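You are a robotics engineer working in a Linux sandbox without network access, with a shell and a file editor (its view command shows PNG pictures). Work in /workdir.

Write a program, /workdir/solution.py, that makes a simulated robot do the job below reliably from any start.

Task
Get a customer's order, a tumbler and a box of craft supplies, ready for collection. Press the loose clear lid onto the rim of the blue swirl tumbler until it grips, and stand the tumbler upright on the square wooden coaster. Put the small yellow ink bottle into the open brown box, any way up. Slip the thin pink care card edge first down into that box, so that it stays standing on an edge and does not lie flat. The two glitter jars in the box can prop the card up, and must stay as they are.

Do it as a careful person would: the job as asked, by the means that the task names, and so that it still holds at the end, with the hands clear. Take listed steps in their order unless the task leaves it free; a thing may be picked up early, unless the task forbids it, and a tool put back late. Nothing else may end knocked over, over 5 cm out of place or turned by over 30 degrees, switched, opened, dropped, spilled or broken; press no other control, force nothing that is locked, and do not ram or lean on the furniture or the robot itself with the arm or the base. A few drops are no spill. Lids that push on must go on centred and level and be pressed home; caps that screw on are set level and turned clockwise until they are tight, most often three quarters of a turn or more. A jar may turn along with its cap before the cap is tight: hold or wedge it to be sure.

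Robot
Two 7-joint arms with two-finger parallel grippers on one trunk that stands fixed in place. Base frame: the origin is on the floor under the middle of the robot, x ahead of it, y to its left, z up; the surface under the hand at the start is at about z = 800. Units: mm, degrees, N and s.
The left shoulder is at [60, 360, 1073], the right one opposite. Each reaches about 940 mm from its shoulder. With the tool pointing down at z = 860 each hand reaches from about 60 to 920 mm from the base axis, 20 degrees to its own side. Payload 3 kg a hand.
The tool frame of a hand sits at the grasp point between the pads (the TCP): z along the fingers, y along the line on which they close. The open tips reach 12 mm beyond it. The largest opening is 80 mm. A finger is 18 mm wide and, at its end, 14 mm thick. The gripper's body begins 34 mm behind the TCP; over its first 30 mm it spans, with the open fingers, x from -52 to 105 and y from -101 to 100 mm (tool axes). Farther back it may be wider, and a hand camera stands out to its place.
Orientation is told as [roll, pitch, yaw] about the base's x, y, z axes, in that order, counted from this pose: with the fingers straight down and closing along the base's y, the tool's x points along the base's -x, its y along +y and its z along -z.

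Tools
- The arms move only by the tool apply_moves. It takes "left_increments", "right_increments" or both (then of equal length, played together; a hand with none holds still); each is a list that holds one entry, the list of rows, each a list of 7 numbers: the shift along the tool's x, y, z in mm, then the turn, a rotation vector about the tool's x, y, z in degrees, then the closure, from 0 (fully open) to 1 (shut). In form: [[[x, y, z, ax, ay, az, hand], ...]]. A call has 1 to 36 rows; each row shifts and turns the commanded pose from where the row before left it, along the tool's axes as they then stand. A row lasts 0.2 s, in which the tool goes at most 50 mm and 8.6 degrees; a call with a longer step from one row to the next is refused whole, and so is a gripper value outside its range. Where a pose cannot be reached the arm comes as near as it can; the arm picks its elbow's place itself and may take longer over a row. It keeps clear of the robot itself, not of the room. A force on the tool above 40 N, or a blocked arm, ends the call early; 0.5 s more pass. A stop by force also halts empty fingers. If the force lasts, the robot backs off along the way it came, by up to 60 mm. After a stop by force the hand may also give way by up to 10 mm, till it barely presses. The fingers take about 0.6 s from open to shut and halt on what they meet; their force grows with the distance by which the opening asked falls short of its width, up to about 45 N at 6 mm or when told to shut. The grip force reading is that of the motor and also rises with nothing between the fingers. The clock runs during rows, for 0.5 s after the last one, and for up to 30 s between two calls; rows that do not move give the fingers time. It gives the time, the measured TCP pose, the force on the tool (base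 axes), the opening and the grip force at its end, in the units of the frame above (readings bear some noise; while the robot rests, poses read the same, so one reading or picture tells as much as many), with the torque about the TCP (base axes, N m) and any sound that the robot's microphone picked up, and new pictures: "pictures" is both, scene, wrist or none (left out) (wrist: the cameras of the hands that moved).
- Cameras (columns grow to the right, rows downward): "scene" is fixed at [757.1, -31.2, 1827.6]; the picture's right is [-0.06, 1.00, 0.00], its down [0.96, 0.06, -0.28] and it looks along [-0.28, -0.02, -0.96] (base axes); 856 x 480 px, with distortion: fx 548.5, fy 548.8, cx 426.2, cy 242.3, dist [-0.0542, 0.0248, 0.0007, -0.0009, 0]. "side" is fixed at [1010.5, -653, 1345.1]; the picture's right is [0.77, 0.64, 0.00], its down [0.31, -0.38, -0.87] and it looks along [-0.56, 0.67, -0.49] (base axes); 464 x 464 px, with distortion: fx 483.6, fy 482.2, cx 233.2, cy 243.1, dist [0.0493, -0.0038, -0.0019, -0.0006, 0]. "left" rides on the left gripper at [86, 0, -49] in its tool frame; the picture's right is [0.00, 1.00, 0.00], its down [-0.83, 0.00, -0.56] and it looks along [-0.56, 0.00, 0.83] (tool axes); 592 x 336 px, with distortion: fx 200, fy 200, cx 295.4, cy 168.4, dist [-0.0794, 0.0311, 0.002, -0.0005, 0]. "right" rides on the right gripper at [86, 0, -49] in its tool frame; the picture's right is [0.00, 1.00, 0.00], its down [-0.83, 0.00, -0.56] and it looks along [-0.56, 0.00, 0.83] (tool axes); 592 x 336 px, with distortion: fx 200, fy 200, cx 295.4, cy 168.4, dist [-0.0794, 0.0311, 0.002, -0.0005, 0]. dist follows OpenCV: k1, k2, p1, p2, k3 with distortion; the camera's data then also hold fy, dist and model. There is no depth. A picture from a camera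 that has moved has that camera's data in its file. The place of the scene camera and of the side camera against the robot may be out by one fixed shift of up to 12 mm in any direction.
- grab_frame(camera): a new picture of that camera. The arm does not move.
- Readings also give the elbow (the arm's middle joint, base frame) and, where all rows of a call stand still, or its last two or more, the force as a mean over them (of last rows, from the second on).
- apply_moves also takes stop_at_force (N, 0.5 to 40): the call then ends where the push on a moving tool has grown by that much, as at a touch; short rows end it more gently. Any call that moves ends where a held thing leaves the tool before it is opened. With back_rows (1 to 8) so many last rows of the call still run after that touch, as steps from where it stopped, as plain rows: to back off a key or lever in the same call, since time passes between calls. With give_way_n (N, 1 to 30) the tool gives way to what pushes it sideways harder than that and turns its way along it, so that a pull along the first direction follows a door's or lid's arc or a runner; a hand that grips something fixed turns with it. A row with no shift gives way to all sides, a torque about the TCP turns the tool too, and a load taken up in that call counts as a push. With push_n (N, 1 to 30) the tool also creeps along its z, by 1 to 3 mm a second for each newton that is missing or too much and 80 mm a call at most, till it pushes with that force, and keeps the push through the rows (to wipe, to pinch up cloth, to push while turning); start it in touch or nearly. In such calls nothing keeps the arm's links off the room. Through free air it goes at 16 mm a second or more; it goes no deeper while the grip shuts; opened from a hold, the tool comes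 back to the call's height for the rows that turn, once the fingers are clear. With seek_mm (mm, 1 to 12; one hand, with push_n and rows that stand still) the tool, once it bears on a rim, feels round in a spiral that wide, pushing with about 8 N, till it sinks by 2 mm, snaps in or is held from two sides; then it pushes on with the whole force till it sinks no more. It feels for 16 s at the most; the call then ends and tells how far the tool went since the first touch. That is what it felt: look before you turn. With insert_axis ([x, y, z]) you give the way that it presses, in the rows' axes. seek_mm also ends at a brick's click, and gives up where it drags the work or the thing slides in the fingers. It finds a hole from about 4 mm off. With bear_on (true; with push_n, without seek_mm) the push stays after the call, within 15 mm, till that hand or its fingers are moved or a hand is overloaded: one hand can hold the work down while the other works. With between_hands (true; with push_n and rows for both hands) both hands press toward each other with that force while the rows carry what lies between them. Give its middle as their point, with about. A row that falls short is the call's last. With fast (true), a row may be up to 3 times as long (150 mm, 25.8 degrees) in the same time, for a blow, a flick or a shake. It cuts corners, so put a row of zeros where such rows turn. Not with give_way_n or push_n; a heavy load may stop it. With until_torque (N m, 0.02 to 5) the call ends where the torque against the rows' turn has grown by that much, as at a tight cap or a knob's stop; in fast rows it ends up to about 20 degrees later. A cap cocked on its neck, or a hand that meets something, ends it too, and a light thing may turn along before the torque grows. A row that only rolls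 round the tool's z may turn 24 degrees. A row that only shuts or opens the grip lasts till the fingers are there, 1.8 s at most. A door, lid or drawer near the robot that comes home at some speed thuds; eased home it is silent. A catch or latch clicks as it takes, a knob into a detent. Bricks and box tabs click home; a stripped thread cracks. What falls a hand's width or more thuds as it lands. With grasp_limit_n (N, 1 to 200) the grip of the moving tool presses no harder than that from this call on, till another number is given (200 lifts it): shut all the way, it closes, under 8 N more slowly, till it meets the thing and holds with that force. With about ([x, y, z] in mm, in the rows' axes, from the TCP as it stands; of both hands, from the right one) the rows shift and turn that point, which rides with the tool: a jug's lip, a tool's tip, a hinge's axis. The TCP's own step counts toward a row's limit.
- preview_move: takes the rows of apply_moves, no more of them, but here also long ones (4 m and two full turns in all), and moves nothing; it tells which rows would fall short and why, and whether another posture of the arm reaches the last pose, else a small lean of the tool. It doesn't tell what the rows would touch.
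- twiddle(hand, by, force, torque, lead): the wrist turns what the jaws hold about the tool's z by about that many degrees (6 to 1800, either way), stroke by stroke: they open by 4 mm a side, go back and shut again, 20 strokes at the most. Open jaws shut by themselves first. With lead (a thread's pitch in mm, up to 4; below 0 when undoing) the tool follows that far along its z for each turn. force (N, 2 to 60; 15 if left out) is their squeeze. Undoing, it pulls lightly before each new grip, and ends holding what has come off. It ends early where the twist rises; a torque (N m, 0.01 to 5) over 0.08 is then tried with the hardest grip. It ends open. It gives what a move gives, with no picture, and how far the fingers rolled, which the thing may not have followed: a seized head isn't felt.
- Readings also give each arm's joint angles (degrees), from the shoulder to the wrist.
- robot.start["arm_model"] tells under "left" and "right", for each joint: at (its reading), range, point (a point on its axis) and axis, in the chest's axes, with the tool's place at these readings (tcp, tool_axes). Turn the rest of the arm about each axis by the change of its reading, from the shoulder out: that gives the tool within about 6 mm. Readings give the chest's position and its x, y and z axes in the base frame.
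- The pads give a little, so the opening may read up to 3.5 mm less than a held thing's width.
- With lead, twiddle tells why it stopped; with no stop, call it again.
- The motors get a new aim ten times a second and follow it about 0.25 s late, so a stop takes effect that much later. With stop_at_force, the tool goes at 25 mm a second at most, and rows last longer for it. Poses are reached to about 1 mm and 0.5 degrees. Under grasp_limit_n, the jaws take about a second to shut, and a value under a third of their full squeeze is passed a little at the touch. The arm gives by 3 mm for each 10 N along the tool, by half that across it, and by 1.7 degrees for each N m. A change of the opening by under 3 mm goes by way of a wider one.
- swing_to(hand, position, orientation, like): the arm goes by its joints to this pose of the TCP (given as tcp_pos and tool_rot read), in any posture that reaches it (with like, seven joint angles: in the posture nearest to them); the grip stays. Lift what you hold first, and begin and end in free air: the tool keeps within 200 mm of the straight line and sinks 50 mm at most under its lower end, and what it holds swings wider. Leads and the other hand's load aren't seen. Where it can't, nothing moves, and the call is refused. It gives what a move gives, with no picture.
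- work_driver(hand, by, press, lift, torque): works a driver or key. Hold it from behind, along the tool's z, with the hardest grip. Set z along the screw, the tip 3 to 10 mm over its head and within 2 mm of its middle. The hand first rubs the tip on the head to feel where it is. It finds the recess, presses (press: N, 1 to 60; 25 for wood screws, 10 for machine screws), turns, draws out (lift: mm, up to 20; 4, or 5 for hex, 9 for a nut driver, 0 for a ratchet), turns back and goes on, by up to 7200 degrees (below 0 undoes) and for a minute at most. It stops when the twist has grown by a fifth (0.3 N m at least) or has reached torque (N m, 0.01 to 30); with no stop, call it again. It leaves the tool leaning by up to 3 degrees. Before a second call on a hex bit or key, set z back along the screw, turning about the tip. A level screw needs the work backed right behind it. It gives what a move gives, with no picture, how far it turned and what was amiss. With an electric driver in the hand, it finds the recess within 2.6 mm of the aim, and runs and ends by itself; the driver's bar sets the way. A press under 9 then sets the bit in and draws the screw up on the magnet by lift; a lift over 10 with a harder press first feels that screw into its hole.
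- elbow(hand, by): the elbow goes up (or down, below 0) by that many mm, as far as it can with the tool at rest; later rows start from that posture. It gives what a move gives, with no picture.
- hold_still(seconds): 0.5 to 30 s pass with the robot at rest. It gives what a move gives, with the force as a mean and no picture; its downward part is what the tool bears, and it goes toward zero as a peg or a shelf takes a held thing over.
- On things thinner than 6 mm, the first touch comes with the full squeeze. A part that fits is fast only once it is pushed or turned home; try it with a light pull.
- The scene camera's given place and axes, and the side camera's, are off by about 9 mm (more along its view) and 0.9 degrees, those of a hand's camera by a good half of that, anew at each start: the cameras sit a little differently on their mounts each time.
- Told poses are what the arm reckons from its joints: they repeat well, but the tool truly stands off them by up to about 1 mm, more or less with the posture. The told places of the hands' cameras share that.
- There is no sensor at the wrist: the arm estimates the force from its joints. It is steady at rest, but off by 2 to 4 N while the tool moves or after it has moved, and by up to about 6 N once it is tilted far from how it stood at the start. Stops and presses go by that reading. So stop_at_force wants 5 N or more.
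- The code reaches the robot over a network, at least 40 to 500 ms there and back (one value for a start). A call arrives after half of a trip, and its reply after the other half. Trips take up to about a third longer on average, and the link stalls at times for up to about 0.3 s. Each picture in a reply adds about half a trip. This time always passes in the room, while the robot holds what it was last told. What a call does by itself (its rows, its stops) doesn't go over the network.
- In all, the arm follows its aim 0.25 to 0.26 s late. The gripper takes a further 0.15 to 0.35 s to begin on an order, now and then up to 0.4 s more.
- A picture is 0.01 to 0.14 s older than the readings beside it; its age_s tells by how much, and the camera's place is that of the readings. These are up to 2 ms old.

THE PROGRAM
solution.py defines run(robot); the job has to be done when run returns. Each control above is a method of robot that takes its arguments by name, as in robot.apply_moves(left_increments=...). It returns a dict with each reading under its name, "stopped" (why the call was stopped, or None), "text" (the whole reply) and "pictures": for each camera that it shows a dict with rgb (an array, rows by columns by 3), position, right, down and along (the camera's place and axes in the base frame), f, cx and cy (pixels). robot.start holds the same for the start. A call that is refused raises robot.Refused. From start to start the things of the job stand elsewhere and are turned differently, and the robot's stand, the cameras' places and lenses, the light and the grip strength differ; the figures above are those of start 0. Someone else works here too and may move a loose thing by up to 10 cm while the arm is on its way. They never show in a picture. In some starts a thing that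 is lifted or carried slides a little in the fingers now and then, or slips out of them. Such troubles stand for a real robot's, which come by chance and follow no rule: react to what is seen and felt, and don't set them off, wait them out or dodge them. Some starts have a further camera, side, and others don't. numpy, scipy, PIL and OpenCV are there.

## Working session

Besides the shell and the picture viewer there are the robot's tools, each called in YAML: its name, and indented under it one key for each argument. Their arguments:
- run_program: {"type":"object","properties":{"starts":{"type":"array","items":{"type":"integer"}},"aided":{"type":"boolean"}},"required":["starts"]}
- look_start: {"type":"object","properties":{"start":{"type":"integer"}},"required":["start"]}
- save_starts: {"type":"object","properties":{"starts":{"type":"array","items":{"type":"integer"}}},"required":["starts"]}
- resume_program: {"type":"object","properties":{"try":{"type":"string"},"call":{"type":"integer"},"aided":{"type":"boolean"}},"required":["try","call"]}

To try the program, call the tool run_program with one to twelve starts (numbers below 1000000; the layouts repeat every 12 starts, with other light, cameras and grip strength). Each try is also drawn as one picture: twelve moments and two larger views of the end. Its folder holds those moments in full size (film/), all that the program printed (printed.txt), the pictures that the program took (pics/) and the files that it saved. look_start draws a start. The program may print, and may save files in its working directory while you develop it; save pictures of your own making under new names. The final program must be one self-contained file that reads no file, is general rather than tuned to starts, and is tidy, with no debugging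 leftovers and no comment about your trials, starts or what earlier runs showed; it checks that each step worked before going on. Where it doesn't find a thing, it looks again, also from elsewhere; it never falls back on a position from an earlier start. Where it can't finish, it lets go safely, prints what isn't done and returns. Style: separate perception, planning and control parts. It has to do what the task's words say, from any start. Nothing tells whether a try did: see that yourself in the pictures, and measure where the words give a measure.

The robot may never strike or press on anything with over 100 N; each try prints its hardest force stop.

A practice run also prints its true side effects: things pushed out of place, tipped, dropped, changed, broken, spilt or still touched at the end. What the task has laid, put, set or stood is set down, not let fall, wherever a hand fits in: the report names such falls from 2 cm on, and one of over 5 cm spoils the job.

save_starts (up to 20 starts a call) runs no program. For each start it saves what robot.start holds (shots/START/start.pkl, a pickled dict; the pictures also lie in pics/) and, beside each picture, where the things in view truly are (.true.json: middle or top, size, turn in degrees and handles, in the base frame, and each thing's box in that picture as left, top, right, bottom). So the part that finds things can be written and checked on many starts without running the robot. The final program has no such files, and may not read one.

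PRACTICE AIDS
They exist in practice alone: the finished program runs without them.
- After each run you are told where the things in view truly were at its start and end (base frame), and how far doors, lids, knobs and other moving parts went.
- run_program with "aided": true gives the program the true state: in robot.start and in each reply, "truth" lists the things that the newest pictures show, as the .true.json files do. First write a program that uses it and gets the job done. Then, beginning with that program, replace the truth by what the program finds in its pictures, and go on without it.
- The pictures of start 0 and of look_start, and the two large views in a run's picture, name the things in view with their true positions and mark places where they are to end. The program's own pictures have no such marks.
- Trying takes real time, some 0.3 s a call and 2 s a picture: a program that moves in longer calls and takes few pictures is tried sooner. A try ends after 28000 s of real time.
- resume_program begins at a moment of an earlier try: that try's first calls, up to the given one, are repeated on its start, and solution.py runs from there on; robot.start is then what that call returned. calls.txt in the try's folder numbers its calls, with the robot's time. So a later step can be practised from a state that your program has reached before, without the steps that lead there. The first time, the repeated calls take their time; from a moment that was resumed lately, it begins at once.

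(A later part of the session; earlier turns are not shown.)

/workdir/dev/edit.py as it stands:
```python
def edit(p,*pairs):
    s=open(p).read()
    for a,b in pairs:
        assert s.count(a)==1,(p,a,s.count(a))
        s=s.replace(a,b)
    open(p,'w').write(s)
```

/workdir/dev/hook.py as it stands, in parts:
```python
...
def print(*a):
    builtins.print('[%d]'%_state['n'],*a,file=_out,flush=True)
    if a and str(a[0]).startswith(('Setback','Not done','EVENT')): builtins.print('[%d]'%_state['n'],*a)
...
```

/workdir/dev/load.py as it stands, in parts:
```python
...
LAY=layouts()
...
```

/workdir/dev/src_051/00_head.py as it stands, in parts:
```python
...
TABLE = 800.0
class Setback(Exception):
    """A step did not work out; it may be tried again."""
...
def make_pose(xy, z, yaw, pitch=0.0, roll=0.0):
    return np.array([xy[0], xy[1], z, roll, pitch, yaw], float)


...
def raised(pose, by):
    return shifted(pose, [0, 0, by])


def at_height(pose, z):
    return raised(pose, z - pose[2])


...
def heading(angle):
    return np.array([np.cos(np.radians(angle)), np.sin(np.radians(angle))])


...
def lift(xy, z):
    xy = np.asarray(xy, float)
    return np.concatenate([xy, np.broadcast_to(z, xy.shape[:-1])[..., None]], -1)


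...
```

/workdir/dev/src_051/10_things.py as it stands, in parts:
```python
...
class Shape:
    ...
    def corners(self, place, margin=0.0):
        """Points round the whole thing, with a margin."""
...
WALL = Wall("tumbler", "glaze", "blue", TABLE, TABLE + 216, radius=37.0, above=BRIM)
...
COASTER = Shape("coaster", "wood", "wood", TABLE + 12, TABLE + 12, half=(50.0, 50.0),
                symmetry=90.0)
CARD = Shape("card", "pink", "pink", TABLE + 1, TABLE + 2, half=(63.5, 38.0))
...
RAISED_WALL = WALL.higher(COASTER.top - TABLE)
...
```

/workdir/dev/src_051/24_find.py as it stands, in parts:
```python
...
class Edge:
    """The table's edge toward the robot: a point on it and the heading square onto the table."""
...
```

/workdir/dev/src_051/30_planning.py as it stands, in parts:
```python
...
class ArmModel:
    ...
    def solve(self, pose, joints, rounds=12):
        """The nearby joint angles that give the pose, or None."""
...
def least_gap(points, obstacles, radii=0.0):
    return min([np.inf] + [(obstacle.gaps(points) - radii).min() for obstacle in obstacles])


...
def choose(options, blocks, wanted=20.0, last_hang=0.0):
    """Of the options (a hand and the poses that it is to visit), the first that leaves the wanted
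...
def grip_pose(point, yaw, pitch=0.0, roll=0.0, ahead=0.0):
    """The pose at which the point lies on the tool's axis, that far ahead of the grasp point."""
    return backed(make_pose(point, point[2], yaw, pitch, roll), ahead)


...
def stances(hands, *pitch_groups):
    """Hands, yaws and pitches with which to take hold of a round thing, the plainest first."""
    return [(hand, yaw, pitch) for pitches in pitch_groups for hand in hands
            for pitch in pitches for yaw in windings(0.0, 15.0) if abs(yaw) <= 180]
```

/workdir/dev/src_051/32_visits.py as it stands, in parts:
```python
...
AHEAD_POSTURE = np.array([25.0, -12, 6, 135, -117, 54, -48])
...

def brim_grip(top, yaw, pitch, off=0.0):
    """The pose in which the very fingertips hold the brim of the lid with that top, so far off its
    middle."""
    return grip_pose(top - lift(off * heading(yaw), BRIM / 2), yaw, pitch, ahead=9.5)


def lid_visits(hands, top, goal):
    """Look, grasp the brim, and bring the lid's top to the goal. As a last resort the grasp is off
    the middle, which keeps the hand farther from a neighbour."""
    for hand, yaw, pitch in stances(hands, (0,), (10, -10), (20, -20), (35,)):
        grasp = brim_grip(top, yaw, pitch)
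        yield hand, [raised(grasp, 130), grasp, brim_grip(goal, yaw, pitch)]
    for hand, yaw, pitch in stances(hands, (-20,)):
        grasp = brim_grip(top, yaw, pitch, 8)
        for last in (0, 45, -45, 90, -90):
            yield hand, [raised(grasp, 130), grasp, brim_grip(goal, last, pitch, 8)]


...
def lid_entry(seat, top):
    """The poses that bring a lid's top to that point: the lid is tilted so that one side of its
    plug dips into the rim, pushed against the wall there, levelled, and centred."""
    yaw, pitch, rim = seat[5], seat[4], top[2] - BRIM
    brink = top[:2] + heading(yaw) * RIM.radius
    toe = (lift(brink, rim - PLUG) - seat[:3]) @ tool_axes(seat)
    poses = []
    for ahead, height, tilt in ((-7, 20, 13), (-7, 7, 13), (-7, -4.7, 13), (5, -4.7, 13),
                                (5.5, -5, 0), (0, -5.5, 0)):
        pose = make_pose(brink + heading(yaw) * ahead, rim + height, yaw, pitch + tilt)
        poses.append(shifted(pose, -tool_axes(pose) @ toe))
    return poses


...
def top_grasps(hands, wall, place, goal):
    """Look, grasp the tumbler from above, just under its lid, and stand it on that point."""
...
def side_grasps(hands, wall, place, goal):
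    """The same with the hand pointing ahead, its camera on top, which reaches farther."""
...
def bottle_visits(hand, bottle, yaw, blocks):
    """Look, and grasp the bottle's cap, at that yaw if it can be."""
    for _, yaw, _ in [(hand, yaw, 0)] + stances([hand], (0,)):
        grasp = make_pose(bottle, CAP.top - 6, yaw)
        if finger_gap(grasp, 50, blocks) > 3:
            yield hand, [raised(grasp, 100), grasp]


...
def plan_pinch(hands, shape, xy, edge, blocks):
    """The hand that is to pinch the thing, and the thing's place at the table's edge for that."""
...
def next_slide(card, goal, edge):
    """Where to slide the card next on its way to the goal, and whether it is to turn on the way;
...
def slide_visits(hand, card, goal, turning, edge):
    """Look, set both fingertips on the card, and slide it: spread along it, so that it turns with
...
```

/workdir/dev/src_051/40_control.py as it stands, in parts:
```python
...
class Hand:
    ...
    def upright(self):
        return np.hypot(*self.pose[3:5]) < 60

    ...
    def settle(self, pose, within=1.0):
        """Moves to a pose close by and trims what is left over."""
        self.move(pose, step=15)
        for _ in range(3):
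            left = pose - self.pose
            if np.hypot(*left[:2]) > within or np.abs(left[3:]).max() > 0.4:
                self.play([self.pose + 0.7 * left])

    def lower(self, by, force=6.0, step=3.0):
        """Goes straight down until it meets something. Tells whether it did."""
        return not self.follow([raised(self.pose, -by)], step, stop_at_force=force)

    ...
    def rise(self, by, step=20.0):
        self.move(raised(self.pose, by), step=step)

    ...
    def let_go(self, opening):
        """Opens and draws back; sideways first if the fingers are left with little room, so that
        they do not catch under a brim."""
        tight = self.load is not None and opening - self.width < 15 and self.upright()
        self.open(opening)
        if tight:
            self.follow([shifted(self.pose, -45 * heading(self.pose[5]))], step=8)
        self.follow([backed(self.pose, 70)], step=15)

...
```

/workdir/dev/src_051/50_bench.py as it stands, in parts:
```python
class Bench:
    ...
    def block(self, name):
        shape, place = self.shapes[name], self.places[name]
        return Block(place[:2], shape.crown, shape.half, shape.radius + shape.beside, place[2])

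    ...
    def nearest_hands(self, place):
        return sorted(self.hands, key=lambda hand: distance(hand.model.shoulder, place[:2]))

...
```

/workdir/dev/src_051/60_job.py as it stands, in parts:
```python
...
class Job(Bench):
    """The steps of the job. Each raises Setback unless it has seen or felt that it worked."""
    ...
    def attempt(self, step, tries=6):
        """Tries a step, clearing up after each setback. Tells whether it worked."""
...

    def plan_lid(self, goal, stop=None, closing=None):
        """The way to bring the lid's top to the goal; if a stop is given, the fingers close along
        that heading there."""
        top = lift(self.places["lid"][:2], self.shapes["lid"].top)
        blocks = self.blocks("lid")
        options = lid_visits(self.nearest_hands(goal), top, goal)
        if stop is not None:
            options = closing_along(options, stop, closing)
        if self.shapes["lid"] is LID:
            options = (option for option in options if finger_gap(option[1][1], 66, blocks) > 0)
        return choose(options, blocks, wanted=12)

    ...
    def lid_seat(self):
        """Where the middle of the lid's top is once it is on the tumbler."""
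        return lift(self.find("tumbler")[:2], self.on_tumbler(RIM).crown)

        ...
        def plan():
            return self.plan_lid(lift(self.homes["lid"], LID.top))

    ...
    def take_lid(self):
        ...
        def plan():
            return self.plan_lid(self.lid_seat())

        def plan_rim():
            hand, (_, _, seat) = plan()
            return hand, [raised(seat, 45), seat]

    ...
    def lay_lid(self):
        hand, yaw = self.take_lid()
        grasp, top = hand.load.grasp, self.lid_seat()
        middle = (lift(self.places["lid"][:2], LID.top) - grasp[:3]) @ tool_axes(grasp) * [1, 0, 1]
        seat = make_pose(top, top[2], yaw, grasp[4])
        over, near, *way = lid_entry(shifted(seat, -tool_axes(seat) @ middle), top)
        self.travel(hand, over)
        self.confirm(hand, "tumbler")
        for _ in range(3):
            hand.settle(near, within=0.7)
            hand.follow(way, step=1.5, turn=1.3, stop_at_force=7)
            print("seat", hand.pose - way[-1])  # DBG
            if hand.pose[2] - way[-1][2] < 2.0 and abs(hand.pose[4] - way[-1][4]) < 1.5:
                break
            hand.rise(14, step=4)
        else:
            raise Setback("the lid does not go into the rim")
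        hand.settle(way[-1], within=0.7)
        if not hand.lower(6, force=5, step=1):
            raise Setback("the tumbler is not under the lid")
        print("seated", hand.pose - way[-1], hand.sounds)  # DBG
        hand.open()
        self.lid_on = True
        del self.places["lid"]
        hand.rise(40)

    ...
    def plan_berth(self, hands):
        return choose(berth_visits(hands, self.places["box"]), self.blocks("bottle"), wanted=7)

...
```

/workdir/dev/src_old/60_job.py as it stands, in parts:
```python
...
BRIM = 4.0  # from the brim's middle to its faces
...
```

```bash
cd /workdir/dev && cat > ed1.py <<'EOF'
from edit import edit
edit('src/32_visits.py',
('''def brim_grip(top, yaw, pitch, off=0.0):
    """The pose in which the very fingertips hold the brim of the lid with that top, so far off its
    middle."""
    return grip_pose(top - lift(off * heading(yaw), BRIM / 2), yaw, pitch, ahead=9.5)


def lid_visits(hands, top, goal):
''','''def brim_grip(top, yaw, pitch, deep=False, off=0.0):
    """The pose in which the fingertips hold the brim of the lid with that top, so far off its
    middle. A deep grip reaches halfway down the plug and is safer; a shallow one tells by its
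    width which way up the lid is."""
    ahead = 5.0 + abs(pitch) / 8 if deep else 9.5
    return grip_pose(top - lift(off * heading(yaw), BRIM / 2), yaw, pitch, ahead=ahead)


def lid_visits(hands, top, goal, deep):
'''),
('''        grasp = brim_grip(top, yaw, pitch)
        yield hand, [raised(grasp, 130), grasp, brim_grip(goal, yaw, pitch)]
''','''        grasp = brim_grip(top, yaw, pitch, deep)
        yield hand, [raised(grasp, 130), grasp, brim_grip(goal, yaw, pitch, deep)]
'''),
('brim_grip(top, yaw, pitch, 8)','brim_grip(top, yaw, pitch, deep, 8)'),
('brim_grip(goal, last, pitch, 8)','brim_grip(goal, last, pitch, deep, 8)'),
('(5.5, -5, 0), (0, -5.5, 0)):','(5.3, -4.7, 4), (5.5, -3.2, 0), (0, -3.2, 0)):'),
)
edit('src/60_job.py',
('def plan_lid(self, goal, stop=None, closing=None):','def plan_lid(self, goal, stop=None, closing=None, deep=False):'),
('lid_visits(self.nearest_hands(goal), top, goal)','lid_visits(self.nearest_hands(goal), top, goal, deep)'),
('return self.plan_lid(self.lid_seat())','return self.plan_lid(self.lid_seat(), deep=True)'),
('''            if hand.pose[2] - way[-1][2] < 2.0 and abs(hand.pose[4] - way[-1][4]) < 1.5:
                break
            hand.rise(14, step=4)
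        else:
            raise Setback("the lid does not go into the rim")
        hand.settle(way[-1], within=0.7)
        if not hand.lower(6, force=5, step=1):
            raise Setback("the tumbler is not under the lid")
        print("seated", hand.pose - way[-1], hand.sounds)  # DBG
''','''            if abs(hand.pose[4] - way[-1][4]) < 1.5:
                hand.settle(at_height(way[-1], hand.pose[2]), within=0.7)
                if not hand.lower(9, force=5, step=1):
                    raise Setback("the tumbler is not under the lid")
                print("seated", hand.pose - way[-1], hand.sounds)  # DBG
                if hand.pose[2] < way[-1][2] + 0.5:
                    break
            hand.rise(14, step=4)
        else:
            raise Setback("the lid does not go into the rim")
'''),
)
edit('src/40_control.py',
('''        """Opens and draws back; sideways first if the fingers are left with little room, so that
        they do not catch under a brim."""
        tight = self.load is not None and opening - self.width < 15 and self.upright()
''','''        """Opens and draws back; from the tumbler sideways first, so that the fingers do not catch
        under the brim of its lid."""
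        tight = self.load is not None and self.load.name == "tumbler" and self.upright()
'''))
EOF
python ed1.py; cat > e8.py <<'EOF'

def run(robot):
    job = Job(robot)
    job.attempt(job.look_round)
    ok=job.attempt(job.close_tumbler)
    print('EVENT done',ok,_true.get('lid'),_true.get('tumbler'))
EOF
cd ..; dev/exp.sh dev/e8.py
```

```text
(no output)
```

run_program:
  starts: [132,133,134,135,136,137]
  aided: true

```text
start 132: the program ran to its end; ended at 240 s after 140 calls; force stops 0; side effects: none; picture: runs/064_start132/film.png
truly, at the start (base frame, mm): blue swirl tumbler middle [591.0, -220.0, 908.0], turned 148.0 degrees; wooden coaster middle [719.0, -238.0, 806.0], turned -3.0 degrees; yellow ink bottle middle [670.0, 240.0, 843.0], turned 0.0 degrees; packing box middle [750.0, 0.0, 844.0], turned -90.0 degrees; care card middle [620.0, -3.0, 801.0], turned -179.0 degrees; gift carton top [750.0, 0.0, 804.0], turned -90.0 degrees; ink bottle cap middle [670.0, 240.0, 873.0], turned 0.0 degrees; lid middle [750.0, 45.0, 887.0], turned -90.0 degrees; lid middle [750.0, -45.0, 887.0], turned -90.0 degrees; ink bottle cap middle [811.0, -351.0, 873.0], turned -71.0 degrees; ink bottle cap middle [815.0, -296.0, 873.0], turned -86.0 degrees; ink bottle cap middle [811.0, -408.0, 873.0], turned -70.0 degrees; glitter jar middle [750.0, 45.0, 847.0], turned -90.0 degrees
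truly, at the end (base frame, mm): blue swirl tumbler middle [591.0, -220.0, 908.0], turned 148.0 degrees; wooden coaster middle [719.0, -238.0, 806.0], turned -3.0 degrees; yellow ink bottle middle [670.0, 240.0, 843.0], turned 0.0 degrees; packing box middle [750.0, 0.0, 844.0], turned -90.0 degrees; care card middle [620.0, -3.0, 801.0], turned -179.0 degrees; gift carton top [750.0, 0.0, 804.0], turned -90.0 degrees; tumbler lid middle [591.0, -220.0, 1016.0], turned -96.0 degrees; lid middle [750.0, -45.0, 887.0], turned -90.0 degrees; ink bottle cap middle [815.0, -296.0, 873.0], turned -86.0 degrees; ink bottle cap middle [811.0, -351.0, 873.0], turned -71.0 degrees; glitter jar middle [750.0, -45.0, 847.0], turned -90.0 degrees; white ink bottle middle [815.0, -296.0, 843.0], turned -86.0 degrees; ink bottle cap middle [811.0, -408.0, 873.0], turned -70.0 degrees; teal ink bottle middle [811.0, -351.0, 843.0], turned -71.0 degrees; lid middle [750.0, 45.0, 887.0], turned -90.0 degrees; blue ink bottle middle [811.0, -408.0, 843.0], turned -70.0 degrees
truly, parts that move: drive socket turns from 0 (shut) to 360 (open) degrees: 0 at the start, 0 to 0 on the way, 0 at the end
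[80] EVENT out of reach
[83] EVENT out of reach
[83] Setback: the left hand did not get where it should.
[140] EVENT done True [ 591. -220. 1016.  -96.    0.] [ 591. -220.  908.  148.    0.]

start 133: the program ran to its end; ended at 157 s after 89 calls; force stops 0; side effects: none; picture: runs/064_start133/film.png
truly, at the start (base frame, mm): blue swirl tumbler middle [525.0, 62.0, 908.0], turned 29.0 degrees; wooden coaster middle [940.0, -269.0, 806.0], turned -126.0 degrees; yellow ink bottle middle [570.0, 290.0, 843.0], turned 0.0 degrees; packing box middle [650.0, 50.0, 844.0], turned -90.0 degrees; care card middle [470.0, 257.0, 801.0], turned 134.0 degrees; gift carton top [650.0, 50.0, 804.0], turned -90.0 degrees; ink bottle cap middle [570.0, 290.0, 873.0], turned 0.0 degrees; ink bottle cap middle [715.0, -246.0, 873.0], turned -86.0 degrees; lid middle [650.0, 95.0, 887.0], turned -90.0 degrees; ink bottle cap middle [711.0, -301.0, 873.0], turned -71.0 degrees; lid middle [650.0, 5.0, 887.0], turned -90.0 degrees; ink bottle cap middle [710.0, -358.0, 873.0], turned -70.0 degrees
truly, at the end (base frame, mm): blue swirl tumbler middle [525.0, 62.0, 908.0], turned 29.0 degrees; wooden coaster middle [940.0, -269.0, 806.0], turned -126.0 degrees; yellow ink bottle middle [570.0, 290.0, 843.0], turned 0.0 degrees; packing box middle [650.0, 50.0, 844.0], turned -90.0 degrees; care card middle [470.0, 257.0, 801.0], turned 134.0 degrees; gift carton top [650.0, 50.0, 804.0], turned -90.0 degrees; tumbler lid middle [525.0, 62.0, 1018.0], turned -95.0 degrees; lid middle [650.0, 95.0, 887.0], turned -90.0 degrees; lid middle [650.0, 5.0, 887.0], turned -90.0 degrees; glitter jar middle [650.0, 95.0, 847.0], turned -90.0 degrees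; glitter jar middle [650.0, 5.0, 847.0], turned -90.0 degrees; ink bottle cap middle [570.0, 290.0, 873.0], turned 0.0 degrees; turner arm middle [850.0, 145.0, 896.0], turned 90.0 degrees; black tumbler middle [850.0, 34.0, 895.0], turned 90.0 degrees; ink bottle cap middle [715.0, -246.0, 873.0], turned -86.0 degrees; white ink bottle middle [715.0, -246.0, 843.0], turned -86.0 degrees
truly, parts that move: turner switch turns from -12 (shut) to 12 (open) degrees: -12 at the start, -12 to -12 on the way, -12 at the end; drive socket turns from 0 (shut) to 360 (open) degrees: 0 at the start, 0 to 0 on the way, 0 at the end
[89] EVENT done True [ 525.   62. 1018.  -95.    0.] [525.  62. 908.  29.   0.]

start 134: the program ran to its end; ended at 121 s after 85 calls; force stops 0; side effects: none; picture: runs/064_start134/film.png
truly, at the start (base frame, mm): blue swirl tumbler middle [493.0, -403.0, 908.0], turned 43.0 degrees; wooden coaster middle [544.0, -240.0, 806.0], turned -9.0 degrees; yellow ink bottle middle [620.0, 240.0, 843.0], turned 0.0 degrees; packing box middle [700.0, 0.0, 844.0], turned -90.0 degrees; care card middle [490.0, 187.0, 801.0], turned -97.0 degrees; gift carton top [700.0, 0.0, 804.0], turned -90.0 degrees; ink bottle cap middle [620.0, 240.0, 873.0], turned 0.0 degrees; lid middle [700.0, 45.0, 887.0], turned -90.0 degrees; lid middle [700.0, -45.0, 887.0], turned -90.0 degrees; glitter jar middle [700.0, 45.0, 847.0], turned -90.0 degrees; glitter jar middle [700.0, -45.0, 847.0], turned -90.0 degrees
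truly, at the end (base frame, mm): blue swirl tumbler middle [493.0, -403.0, 908.0], turned 43.0 degrees; wooden coaster middle [544.0, -240.0, 806.0], turned -9.0 degrees; yellow ink bottle middle [620.0, 240.0, 843.0], turned 0.0 degrees; packing box middle [700.0, 0.0, 844.0], turned -90.0 degrees; care card middle [490.0, 187.0, 801.0], turned -97.0 degrees; gift carton top [700.0, 0.0, 804.0], turned -90.0 degrees; tumbler lid middle [493.0, -403.0, 1018.0], turned -90.0 degrees; ink bottle cap middle [760.0, -408.0, 873.0], turned -70.0 degrees; ink bottle cap middle [761.0, -351.0, 873.0], turned -71.0 degrees; ink bottle cap middle [763.0, -469.0, 873.0], turned -90.0 degrees; ink bottle cap middle [765.0, -296.0, 873.0], turned -86.0 degrees; ink bottle cap middle [762.0, -526.0, 873.0], turned -106.0 degrees; blue ink bottle middle [760.0, -408.0, 843.0], turned -70.0 degrees; teal ink bottle middle [761.0, -351.0, 843.0], turned -71.0 degrees; purple ink bottle middle [763.0, -469.0, 843.0], turned -90.0 degrees; white ink bottle middle [765.0, -296.0, 843.0], turned -86.0 degrees
truly, parts that move: turner switch turns from -12 (shut) to 12 (open) degrees: -12 at the start, -12 to -12 on the way, -12 at the end; drive socket turns from 0 (shut) to 360 (open) degrees: 0 at the start, 0 to 0 on the way, 0 at the end
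[85] EVENT done True [ 493. -403. 1018.  -90.    0.] [ 493. -403.  908.   43.    0.]

start 135: the program ran to its end; ended at 123 s after 88 calls; force stops 0; side effects: none; picture: runs/064_start135/film.png
truly, at the start (base frame, mm): blue swirl tumbler middle [546.0, -286.0, 908.0], turned 21.0 degrees; wooden coaster middle [634.0, -449.0, 806.0], turned -140.0 degrees; yellow ink bottle middle [620.0, 190.0, 843.0], turned 0.0 degrees; packing box middle [700.0, -50.0, 844.0], turned -90.0 degrees; care card middle [505.0, 120.0, 801.0], turned 18.0 degrees; gift carton top [700.0, -50.0, 804.0], turned -90.0 degrees; ink bottle cap middle [620.0, 190.0, 873.0], turned 0.0 degrees; lid middle [700.0, -5.0, 887.0], turned -90.0 degrees; turner switch middle [900.0, 254.0, 941.0], turned to -12.0 degrees (shut -12.0, open 12.0); drive socket middle [900.0, 203.0, 896.0], turned to 0.0 degrees (shut 0.0, open 360.0); glitter jar middle [700.0, -5.0, 847.0], turned -90.0 degrees; lid middle [700.0, -95.0, 887.0], turned -90.0 degrees; mixing cup middle [765.0, 370.0, 833.0], turned -94.0 degrees; turner arm middle [900.0, 45.0, 896.0], turned 90.0 degrees
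truly, at the end (base frame, mm): blue swirl tumbler middle [546.0, -286.0, 908.0], turned 21.0 degrees; wooden coaster middle [634.0, -449.0, 806.0], turned -140.0 degrees; yellow ink bottle middle [620.0, 190.0, 843.0], turned 0.0 degrees; packing box middle [700.0, -50.0, 844.0], turned -90.0 degrees; care card middle [505.0, 120.0, 801.0], turned 18.0 degrees; tumbler lid middle [546.0, -286.0, 1018.0], turned -90.0 degrees; ink bottle cap middle [765.0, -346.0, 873.0], turned -86.0 degrees; lid middle [700.0, -95.0, 887.0], turned -90.0 degrees; ink bottle cap middle [761.0, -401.0, 873.0], turned -71.0 degrees; white ink bottle middle [765.0, -346.0, 843.0], turned -86.0 degrees; glitter jar middle [700.0, -95.0, 847.0], turned -90.0 degrees; ink bottle cap middle [761.0, -458.0, 873.0], turned -70.0 degrees; teal ink bottle middle [761.0, -401.0, 843.0], turned -71.0 degrees; blue ink bottle middle [761.0, -458.0, 843.0], turned -70.0 degrees; lid middle [700.0, -5.0, 887.0], turned -90.0 degrees; ink bottle cap middle [847.0, -373.0, 873.0], turned -89.0 degrees
truly, parts that move: turner switch turns from -12 (shut) to 12 (open) degrees: -12 at the start, -12 to -12 on the way, -12 at the end; drive socket turns from 0 (shut) to 360 (open) degrees: 0 at the start, 0 to 0 on the way, 0 at the end
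[88] EVENT done True [ 546. -286. 1018.  -90.    0.] [ 546. -286.  908.   21.    0.]

start 136: the program ran to its end; ended at 127 s after 84 calls; force stops 0; side effects: none; picture: runs/064_start136/film.png
truly, at the start (base frame, mm): blue swirl tumbler middle [539.0, -324.0, 908.0], turned -177.0 degrees; wooden coaster middle [654.0, -236.0, 806.0], turned -85.0 degrees; yellow ink bottle middle [620.0, 290.0, 843.0], turned 0.0 degrees; packing box middle [700.0, 50.0, 844.0], turned -90.0 degrees; care card middle [560.0, 140.0, 801.0], turned -66.0 degrees; gift carton top [700.0, 50.0, 804.0], turned -90.0 degrees; lid middle [700.0, 95.0, 887.0], turned -90.0 degrees; ink bottle cap middle [620.0, 290.0, 873.0], turned 0.0 degrees; lid middle [700.0, 5.0, 887.0], turned -90.0 degrees; glitter jar middle [700.0, 95.0, 847.0], turned -90.0 degrees
truly, at the end (base frame, mm): blue swirl tumbler middle [539.0, -324.0, 908.0], turned -177.0 degrees; wooden coaster middle [654.0, -236.0, 806.0], turned -85.0 degrees; yellow ink bottle middle [620.0, 290.0, 843.0], turned 0.0 degrees; packing box middle [700.0, 50.0, 844.0], turned -90.0 degrees; care card middle [560.0, 140.0, 801.0], turned -66.0 degrees; gift carton top [700.0, 50.0, 804.0], turned -90.0 degrees; tumbler lid middle [539.0, -324.0, 1018.0], turned -90.0 degrees; ink bottle cap middle [761.0, -301.0, 873.0], turned -71.0 degrees; ink bottle cap middle [761.0, -358.0, 873.0], turned -70.0 degrees; ink bottle cap middle [765.0, -246.0, 873.0], turned -86.0 degrees; ink bottle cap middle [763.0, -419.0, 873.0], turned -89.0 degrees; teal ink bottle middle [761.0, -301.0, 843.0], turned -71.0 degrees; blue ink bottle middle [761.0, -358.0, 843.0], turned -70.0 degrees;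 ink bottle cap middle [762.0, -476.0, 873.0], turned -106.0 degrees; white ink bottle middle [765.0, -246.0, 843.0], turned -86.0 degrees; purple ink bottle middle [763.0, -419.0, 843.0], turned -89.0 degrees
truly, parts that move: drive socket turns from 0 (shut) to 360 (open) degrees: 0 at the start, 0 to 0 on the way, 0 at the end; turner switch turns from -12 (shut) to 12 (open) degrees: -12 at the start, -12 to -12 on the way, -12 at the end
[84] EVENT done True [ 539. -324. 1018.  -90.    0.] [ 539. -324.  908. -177.    0.]

start 137: the program ran to its end; ended at 127 s after 83 calls; force stops 0; side effects: none; picture: runs/064_start137/film.png
truly, at the start (base frame, mm): blue swirl tumbler middle [620.0, -150.0, 908.0], turned -90.0 degrees; wooden coaster middle [589.0, -285.0, 806.0], turned -28.0 degrees; yellow ink bottle middle [620.0, 290.0, 843.0], turned 0.0 degrees; packing box middle [700.0, 50.0, 844.0], turned -90.0 degrees; care card middle [519.0, 203.0, 801.0], turned 141.0 degrees; ink bottle cap middle [620.0, 290.0, 873.0], turned 0.0 degrees; lid middle [700.0, 95.0, 887.0], turned -90.0 degrees; glitter jar middle [700.0, 95.0, 847.0], turned -90.0 degrees; ink bottle cap middle [765.0, -246.0, 873.0], turned -86.0 degrees; ink bottle cap middle [761.0, -301.0, 873.0], turned -71.0 degrees; lid middle [700.0, 5.0, 887.0], turned -90.0 degrees; tumbler lid middle [540.0, -50.0, 807.0], turned -90.0 degrees; ink bottle cap middle [761.0, -358.0, 873.0], turned -70.0 degrees; white ink bottle middle [765.0, -246.0, 843.0], turned -86.0 degrees; teal ink bottle middle [761.0, -301.0, 843.0], turned -71.0 degrees; ink bottle cap middle [763.0, -419.0, 873.0], turned -89.0 degrees
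truly, at the end (base frame, mm): blue swirl tumbler middle [620.0, -150.0, 908.0], turned -90.0 degrees; wooden coaster middle [589.0, -285.0, 806.0], turned -28.0 degrees; yellow ink bottle middle [620.0, 290.0, 843.0], turned 0.0 degrees; packing box middle [700.0, 50.0, 844.0], turned -90.0 degrees; care card middle [519.0, 203.0, 801.0], turned 141.0 degrees; gift carton top [700.0, 50.0, 804.0], turned -90.0 degrees; tumbler lid middle [620.0, -150.0, 1018.0], turned -90.0 degrees; lid middle [700.0, 5.0, 887.0], turned -90.0 degrees; ink bottle cap middle [765.0, -246.0, 873.0], turned -86.0 degrees; ink bottle cap middle [761.0, -301.0, 873.0], turned -71.0 degrees; glitter jar middle [700.0, 5.0, 847.0], turned -90.0 degrees; white ink bottle middle [765.0, -246.0, 843.0], turned -86.0 degrees; lid middle [700.0, 95.0, 887.0], turned -90.0 degrees; teal ink bottle middle [761.0, -301.0, 843.0], turned -71.0 degrees; ink bottle cap middle [761.0, -358.0, 873.0], turned -70.0 degrees; ink bottle cap middle [847.0, -273.0, 873.0], turned -89.0 degrees
truly, parts that move: drive socket turns from 0 (shut) to 360 (open) degrees: 0 at the start, 0 to 0 on the way, 0 at the end; turner switch turns from -12 (shut) to 12 (open) degrees: -12 at the start, -12 to -12 on the way, -12 at the end
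[83] EVENT done True [ 620. -150. 1018.  -90.    0.] [ 620. -150.  908.  -90.    0.]
```

```bash
cd /workdir; for s in 132 133 134 135 136 137; do echo == $s; grep -h -E "seat|press height" runs/064_start$s/trace.txt | cut -c1-120; done; awk -F'[][]' '$2>=56 && $2<=90' runs/064_start132/trace.txt | cut -c1-200
```

```text
== 132
[130] seat [-0.5  1.   0.6  0.   0.1 -0.2]
[132] seated [ 0.2 -0.6  0.4 -0.  -0.2  0.1] []
[138] press height 0.40000000000009095 []
== 133
[78] seat [ 0.5  0.2  0.2 -0.3  0.  -0.1]
[81] seated [-0.3  0.  -4.5  0.1 -0.1 -0.1] []
[87] press height 0.0 ['snap']
== 134
[75] seat [-0.1 -0.2  0.4  0.3  0.   0.5]
[77] seated [-0.4 -0.4 -4.4 -0.2  0.1 -0.4] []
[83] press height 0.6000000000001364 ['snap']
== 135
[77] seat [ 0.5 -0.1  0.2  0.1 -0.  -0.1]
[80] seated [ 0.1  0.1 -1.7 -0.   0.1 -0.2] []
[86] press height 0.20000000000004547 ['snap']
== 136
[74] seat [ 0.6  0.5  0.6  0.1  0.1 -0. ]
[76] seated [-0.2 -0.1 -4.2  0.1  0.  -0. ] []
[82] press height 0.10000000000013642 ['snap']
== 137
[73] seat [-0.6 -0.3  0.3  0.1  0.4 -0.2]
[75] seated [-0.2  0.1 -4.5  0.1 -0.1  0.2] []
[81] press height 0.20000000000004547 ['snap']
[56]    see tumbler black 1017.0 (array([ 591. , -219.8,    0. ]), 'q 0.95', 'err', array([-0. ,  0.2]))
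[59]    at left [ 589.3 -219.3 1071.2    0.    -9.9  -45.1] [ 37.  42.  18.  60. -14.  69.   8.]
[61]    see tumbler black 1017.0 (array([ 590.2, -218.5,    0. ]), 'q 0.91', 'err', array([-0.8,  1.5]))
[62]    at left [ 590.3 -100.5  946.5   -0.    -9.9  -45. ] [ 26.  31.  17.  98. -11.  43.   2.]
[64]    see lid smoky 815.0 (array([590. , -99.3,  -0. ]), 'q 0.65', 'err', array([0. , 0.7]))
[68]    refit lid [-0.8  0.2 -0. ] q 0.54 shown 1.00 borne 0.54 err [-0.8  0.9]
[79]       true lid [ 591. -100.  828.  -90.    0.]  in left [-1.1  0.2  9.4] w 73.6
[80]       true lid [ 587. -206. 1055.  -95.   12.]  in left [-1.3 -0.4  9.9] w 72.9
[80] EVENT out of reach
[80]    at left [ 586.6 -205.  1064.9    0.1    1.7  -45. ] [ 43.  59.  13.  28. -11.  96.   4.]
[82]    refit tumbler [ 0.8 -0.1 -0. ] q 0.44 shown 0.24 borne 1.00 err [-0.   1.4]
[83]       true lid [ 586. -206. 1052.  -95.   12.]  in left [-1.  -0.4  9.9] w 72.9
[83] EVENT out of reach
[83] Setback: the left hand did not get where it should.
[84]       true lid [ 592. -102.  836.  -93.    0.]  in left [-1.6  0.2 10.6] w 72.9
[84]    at left [589.5 -99.7 846.2  -0.5 -10.1 -44.3] [ 36.  39.   5. 100.  -3.  32.  -2.]
[85]       true lid [ 592. -102.  808.  -93.    0.]  in left [-1.9 -0.4  9.8] w 72.9
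[85]        apply_moves stopped: stopped in row 12 (left hand): the force on the tool changed by as much as was asked; the commanded pose now lies on the row's line, as far along as the tool got heard
[88]    at left [ 694.     0.9 1038.7   -0.3  -20.1    0.4] [ 36.  25.  -5.  94. -12.  44.  39.]
[90]    see box brown 888.0 (array([749. ,   0.7,  90.4]), 'q 0.96', 'err', array([-1. ,  0.7]))
```

```bash
cd /workdir/dev && cat > ed1.py <<'EOF'
from edit import edit
edit('src/32_visits.py',
('''def lid_visits(hands, top, goal, deep):
    """Look, grasp the brim, and bring the lid's top to the goal. As a last resort the grasp is off
    the middle, which keeps the hand farther from a neighbour."""
    for hand, yaw, pitch in stances(hands, (0,), (10, -10), (20, -20), (35,)):
        grasp = brim_grip(top, yaw, pitch, deep)
        yield hand, [raised(grasp, 130), grasp, brim_grip(goal, yaw, pitch, deep)]
    for hand, yaw, pitch in stances(hands, (-20,)):
        grasp = brim_grip(top, yaw, pitch, deep, 8)
        for last in (0, 45, -45, 90, -90):
            yield hand, [raised(grasp, 130), grasp, brim_grip(goal, last, pitch, deep, 8)]
''','''def lid_visits(hands, top, goal, capping):
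    """Look, grasp the brim, and bring the lid's top to the goal: for capping the tumbler, in a deep
    grip and by way of a tilted pose. As a last resort the grasp is off the middle, which keeps the
    hand farther from a neighbour."""
    grips = [(hand, yaw, yaw, pitch, 0)
             for hand, yaw, pitch in stances(hands, (0,), (10, -10), (20, -20), (35,))]
    grips += [(hand, yaw, last, pitch, 8)
              for hand, yaw, pitch in stances(hands, (-20,)) for last in (0, 45, -45, 90, -90)]
    for hand, yaw, last, pitch, off in grips:
        grasp = brim_grip(top, yaw, pitch, capping, off)
        end = brim_grip(goal, last, pitch, capping, off)
        by_way_of = lid_entry(end, goal)[:1] if capping else []
        yield hand, [raised(grasp, 130), grasp, *by_way_of, end]
'''))
edit('src/60_job.py',
('closing=None, deep=False):','closing=None, capping=False):'),
('top, goal, deep)','top, goal, capping)'),
('self.lid_seat(), deep=True)','self.lid_seat(), capping=True)'),
('hand, (_, _, seat) = plan()','hand, (*_, seat) = plan()'),
('way[-1][2] + 0.5','way[-1][2] + 1.0'))
EOF
python ed1.py; cat fake.py load.py; ls
```

```text
from load import *
import time
class Fake:
    def __init__(s,k): s.start=pickle.load(open(f'/workdir/shots/{k}/start.pkl','rb'))
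def put(h,p):
    for q in between(h.pose,p,60,20): h.joints=h.model.solve(q,h.joints,40)
    h.pose=p
def job(k):
    j=Job(Fake(k)); j.places={n:np.array(p,float) for n,p in LAY[k].items()}
    for h in j.hands: put(h,make_pose((420,450*h.outward),1200,0))
    return j
def tr(name,f):
    t=time.time()
    try: h,st=f(); print('  ',name,h.side,' '.join(str(np.round(s).astype(int)) for s in st[-2:]),'%.1fs'%(time.time()-t))
    except Setback as e: print('  ',name,'FAIL',e,'%.1fs'%(time.time()-t))
from data import *
import os
for f in sorted(glob.glob('/workdir/dev/src/*.py')): exec(compile(open(f).read(),f,'exec'))
np.set_printoptions(precision=2,suppress=True,linewidth=200)
LAY=layouts()
def draw(v,shape,place,im=None,col=(0,255,0)):
    im=v.camera.picture['rgb'].copy() if im is None else im
    p,n=shape.outline(np.array(place,float),48); z=np.where(np.sum(n*(v.camera.position[:2]-p),1)>0,shape.low,shape.top)
    for u in v.camera.project(lift(p,z)): cv2.circle(im,tuple(np.int32(np.round(u))),0,col,1)
    return im
def pic(path):
    d=json.load(open(path[:-4]+'.json')); d['rgb']=cv2.imread(path)[...,::-1].copy(); return d
boxviews.py
build.sh
collect.py
data.py
e1.py
e2.py
e3.py
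e4.py
e5.py
e6.py
e7.py
e8.py
ed1.py
edit.py
exp.sh
fake.py
final_051.py
hook.py
kin.py
lib0.py
list.py
load.py
m.png
m2.png
m3.png
mk_resume.py
mont.py
mounts.pkl
overlay.py
regA.pkl
regB.pkl
scenes0.png
scenes1.png
slides.py
src
src_025
src_035
src_037
src_043
src_051
src_old
sur.txt
t1.py
t2.py
t_55.py
t_66.py
t_66b.py
t_body.py
t_bot.py
t_botmap.py
t_cal.py
t_cast.py
t_cast2.py
t_cast3.py
t_col.py
t_edge.py
t_fit.py
t_ink.py
t_lean.py
t_lean2.py
t_lean3.py
t_lean4.py
t_lid.py
t_lidmap.py
t_lidmap2.py
t_pink.py
t_pink2.py
t_pink3.py
t_plan0.py
t_plan1.py
t_plan2.py
t_reg.py
t_regold.py
t_right.py
t_right2.py
t_right3.py
t_rim.py
t_side.py
t_side2.py
t_side3.py
t_sur.py
t_v.py
t_v72.py
t_v72b.py
t_wall.py
```

```bash
cd /workdir/dev && cat > t_gen.py <<'EOF'
from fake import *
import sys
from multiprocessing import Pool
def test(a):
    k,seed=a
    rng=np.random.default_rng(seed*100+k)
    j=job(k); moved=None
    if seed:
        for _ in range(100):
            name=rng.choice(['lid','tumbler','coaster','bottle','card','box'],p=[.25,.25,.15,.15,.1,.1])
            old=j.places[name].copy()
            j.places[name]=old+np.r_[heading(rng.uniform(0,360))*rng.uniform(40,100),0 if name in('lid','tumbler','bottle') else rng.uniform(-15,15)]
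            pts=j.shapes[name].corners(j.places[name])*[1,1,0]
            others=[j.block(n) for n in j.places if n!=name]
            edge=LAY[k]['box'][0]-250
            if least_gap(pts,others)>12 and pts[:,0].min()>edge+5: moved=(name,j.places[name].round()); break
            j.places[name]=old
    out=[]
    def t(name,f):
        try: return f()
        except Setback as e: out.append(name)
    r=t('lid',lambda:j.plan_lid(j.lid_seat(),capping=True))
    info='' if r is None else f"{r[0].side} {r[1][1][4:].round()}"
    if r is None:
        t('lid-old',lambda:j.plan_lid(j.lid_seat()))
    j.places.pop('lid'); j.shapes['tumbler']=WALL
    goal=lift(j.places['coaster'][:2],COASTER.top); hands=j.nearest_hands(goal)
    r=t('top',lambda:choose(top_grasps(hands,WALL,j.places['tumbler'],goal),j.blocks('tumbler'),wanted=15,last_hang=205))
    if r is None:
        h=hands[0]; p=make_pose((600,150*h.outward),TABLE+400,-165*h.outward,88)
        keep=h.pose,h.joints
        h.joints=h.model.solve(p,AHEAD_POSTURE,60); h.pose=p
        if t('side',lambda:choose(side_grasps([h],WALL,j.places['tumbler'],goal),j.blocks('tumbler'),wanted=15,last_hang=205)): out.remove('top')
        h.pose,h.joints=keep
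    j.places['tumbler']=j.places['coaster']*[1,1,0]; j.shapes['tumbler']=RAISED_WALL
    def bot():
        b,blocks=j.places['bottle'],j.blocks('bottle')
        hand,(berth,)=j.plan_berth(j.nearest_hands(b))
        return choose(bottle_visits(hand,b,berth[5],blocks),blocks)
    t('bottle',bot)
    j.places.pop('bottle')
    edge=Edge(np.array([LAY[k]['box'][0]-250,0.0]),0.0)
    xy=j.places['card'][:2]
    r=t('pinch',lambda:plan_pinch(j.nearest_hands(xy),CARD,xy,edge,j.blocks()))
    if r:
        hand,goal=r; card=j.places['card']
        for i in range(3):
            s=next_slide(card,goal,edge)
            if s is None: break
            if not t('slide%d'%i,lambda:choose(slide_visits(hand,card,*s,edge),j.blocks(),wanted=15)): break
            card=np.r_[s[0][:2],s[0][2] if s[1] else card[2]]
    return k,seed,moved,info,out
if __name__=='__main__':
    with Pool(os.cpu_count()) as p:
        n=0
        for r in p.imap(test,[(k,s) for s in range(int(sys.argv[1]),int(sys.argv[2])) for k in range(12)]):
            n+=1
            if r[4] or r[1]==0: print(*r,flush=True)
        print(n)
EOF
nproc; OMP_NUM_THREADS=1 timeout 560 python t_gen.py 0 9
```

```text
2
0 0 None right [  0. 135.] []
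1 0 None right [ 0. 30.] []
2 0 None right [0. 0.] []
3 0 None right [  0. -45.] []
4 0 None right [0. 0.] []
5 0 None right [  0. -15.] []
6 0 None right [0. 0.] []
7 0 None right [0. 0.] []
8 0 None left [   0. -135.] []
9 0 None right [0. 0.] []
10 0 None right [0. 0.] []
11 0 None right [0. 0.] []
0 1 (np.str_('box'), array([678., -50., -78.]))  ['lid', 'lid-old', 'slide0']
1 2 (np.str_('box'), array([583.,  34., -87.])) left [-20.  15.] ['pinch']
3 4 (np.str_('lid'), array([ 592., -172.,    0.]))  ['lid', 'lid-old']
1 5 (np.str_('box'), array([608.,  -0., -88.])) left [-20.  15.] ['pinch']
108
```

```bash
cd /workdir && grep -h -A0 "EVENT moved" runs/0[2-5]*/trace.txt /dev/null -H | sed 's/runs\///; s/\/trace.txt//' | grep -v "^02[678]" | awk '{print}' | cut -c1-150 | grep -v " in left\| in right" | head -50; grep -H "has been moved\|does not show where" runs/0[3-5]*/printed.txt | cut -c6-90
```

```text
--
--
--
--
--
--
--
042_start105:[150] EVENT moved tumbler [ 259. -607.   37.  -84.   90.] [ 291. -896.   37.  -84.   90.] 
--
042_start105:[151] EVENT moved tumbler [ 291. -896.   37.  -84.   90.] [  319. -1147.    37.   -84.    90.] 
--
042_start105:[152] EVENT moved tumbler [  319. -1147.    37.   -84.    90.] [  328. -1227.    37.    96.    90.] 
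--
042_start105:[153] EVENT moved tumbler [  328. -1227.    37.    96.    90.] [  357. -1483.    37.    96.    90.] 
--
042_start105:[154] EVENT moved tumbler [  357. -1483.    37.    96.    90.] [  386. -1729.    37.    94.    90.] 
--
042_start105:[155] EVENT moved tumbler [  386. -1729.    37.    94.    90.] [  383. -1689.    37.    94.    90.] 
--
--
--
--
--
--
036_start70/printed.txt:[173] Setback: the card has been moved.
036_start71/printed.txt:[198] Setback: the card has been moved.
036_start72/printed.txt:[320] Setback: the coaster has been moved.
036_start72/printed.txt:[351] Setback: the coaster has been moved.
036_start72/printed.txt:[382] Setback: the coaster has been moved.
036_start72/printed.txt:[413] Setback: the coaster has been moved.
036_start72/printed.txt:[444] Setback: the coaster has been moved.
036_start72/printed.txt:[475] Setback: the coaster has been moved.
042_start105/printed.txt:[315] Setback: the card has been moved.
042_start110/printed.txt:[176] Setback: the card has been moved.
046_start105/printed.txt:[69] Setback: the lid does not show where it stood.
049_start122/printed.txt:[228] Setback: the card has been moved.
049_start126/printed.txt:[173] Setback: the card has been moved.
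049_start131/printed.txt:[188] Setback: the card has been moved.
051_start2005/printed.txt:Setback: the card has been moved.
051_start2007/printed.txt:Setback: the card has been moved.
051_start2012/printed.txt:Setback: the card has been moved.
```

```bash
cd /workdir && for p in "049_start122 228" "049_start126 173" "049_start131 188" "042_start110 176" "036_start70 173"; do set -- $p; echo == $1; awk -F'[][]' -v a=$(($2-7)) -v b=$(($2+8)) '$2>=a && $2<=b' runs/$1/trace.txt | grep -E "card|Setback" | cut -c1-170; done
```

```text
== 049_start122
[224]    see card pink 802.0 (array([488.6, 187.3,  82.5]), 'q 1.00', 'err', array([-1.4,  0.3]))
[226]       true card [546. 156. 801. -91.   0.]  in left [ 49.3 -60.9  25.3] w 30.0
[226] EVENT moved card [490. 187. 801. -97.   0.] [546. 156. 801. -91.   0.]  in left [ 49.3 -60.9  25.3] w 30.0
[227]       true card [575. 141. 801. -86.   0.]  in left [ 60.4 -91.6  25.3] w 30.0
[227] EVENT moved card [546. 156. 801. -91.   0.] [575. 141. 801. -86.   0.]  in left [ 60.4 -91.6  25.3] w 30.0
[228]    refit card [0. 0. 0.] q 0.00 shown 0.72 borne 0.00 err [-86.4  46.3]
[228] Setback: the card has been moved.
[236]    see card pink 802.0 (array([572.9, 141.6,  93.9]), 'q 1.00', 'err', array([-2.1,  0.6]))
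== 049_start126
[169]    see card pink 802.0 (array([508. , 240.2, 144.2]), 'q 1.00', 'err', array([ 0. , -0.8]))
[171]       true card [519. 176. 801. 142.   0.]  in left [-46.  -45.9  24.7] w 29.8
[171] EVENT moved card [508. 241. 801. 143.   0.] [519. 176. 801. 142.   0.]  in left [-46.  -45.9  24.7] w 29.8
[173]    refit card [0. 0. 0.] q 0.00 shown 0.62 borne 0.00 err [-11.   64.2]
[173] Setback: the card has been moved.
== 049_start131
[184]    see card pink 802.0 (array([569.2, 119.5, 107.2]), 'q 1.00', 'err', array([-0.8,  0.5]))
[186]       true card [572.  22. 801. 106.   0.]  in left [  1.6 -97.7  25.4] w 30.0
[186] EVENT moved card [570. 119. 801. 107.   0.] [572.  22. 801. 106.   0.]  in left [  1.6 -97.7  25.4] w 30.0
[188]    refit card [0. 0. 0.] q 0.00 shown 0.74 borne 0.00 err [-2.8 97.5]
[188] Setback: the card has been moved.
[196]    see card pink 802.0 (array([571.2,  21.9, 105.8]), 'q 1.00', 'err', array([-0.8, -0.1]))
== 042_start110
[172]    see card pink 802.0 (array([490.2, 187.4,  82.7]), 'q 1.00', 'err', array([0.2, 0.4]))
[174]       true card [522. 131. 801. -98.   0.]  in left [ 77.  -38.5  25.8] w 30.4
[174] EVENT moved card [490. 187. 801. -97.   0.] [522. 131. 801. -98.   0.]  in left [ 77.  -38.5  25.8] w 30.4
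[176]    refit card [ 0.7 -0.1 -0.2] q 0.00 shown 0.72 borne 0.04 err [-31.1  56.3]
[176] Setback: the card has been moved.
== 036_start70
[169]    see card pink 802.0 (array([551.8, 121.7, 135.9]), 'q 1.00', 'err', array([-0.2, -0.3]))
[171]       true card [554. 185. 801. -42.   0.]  in left [-2.8 63.6 25.1] w 29.5
[171] EVENT moved card [552. 122. 801. -45.   0.] [554. 185. 801. -42.   0.]  in left [-2.8 63.6 25.1] w 29.5
[173]    refit card [0. 0. 0.] q 0.00 shown 0.70 borne 0.00 err [ -2.2 -63.3]
[173] Setback: the card has been moved.
[181]    see card pink 802.0 (array([552.7, 184.5, 138.9]), 'q 1.00', 'err', array([-1.3, -0.5]))
```

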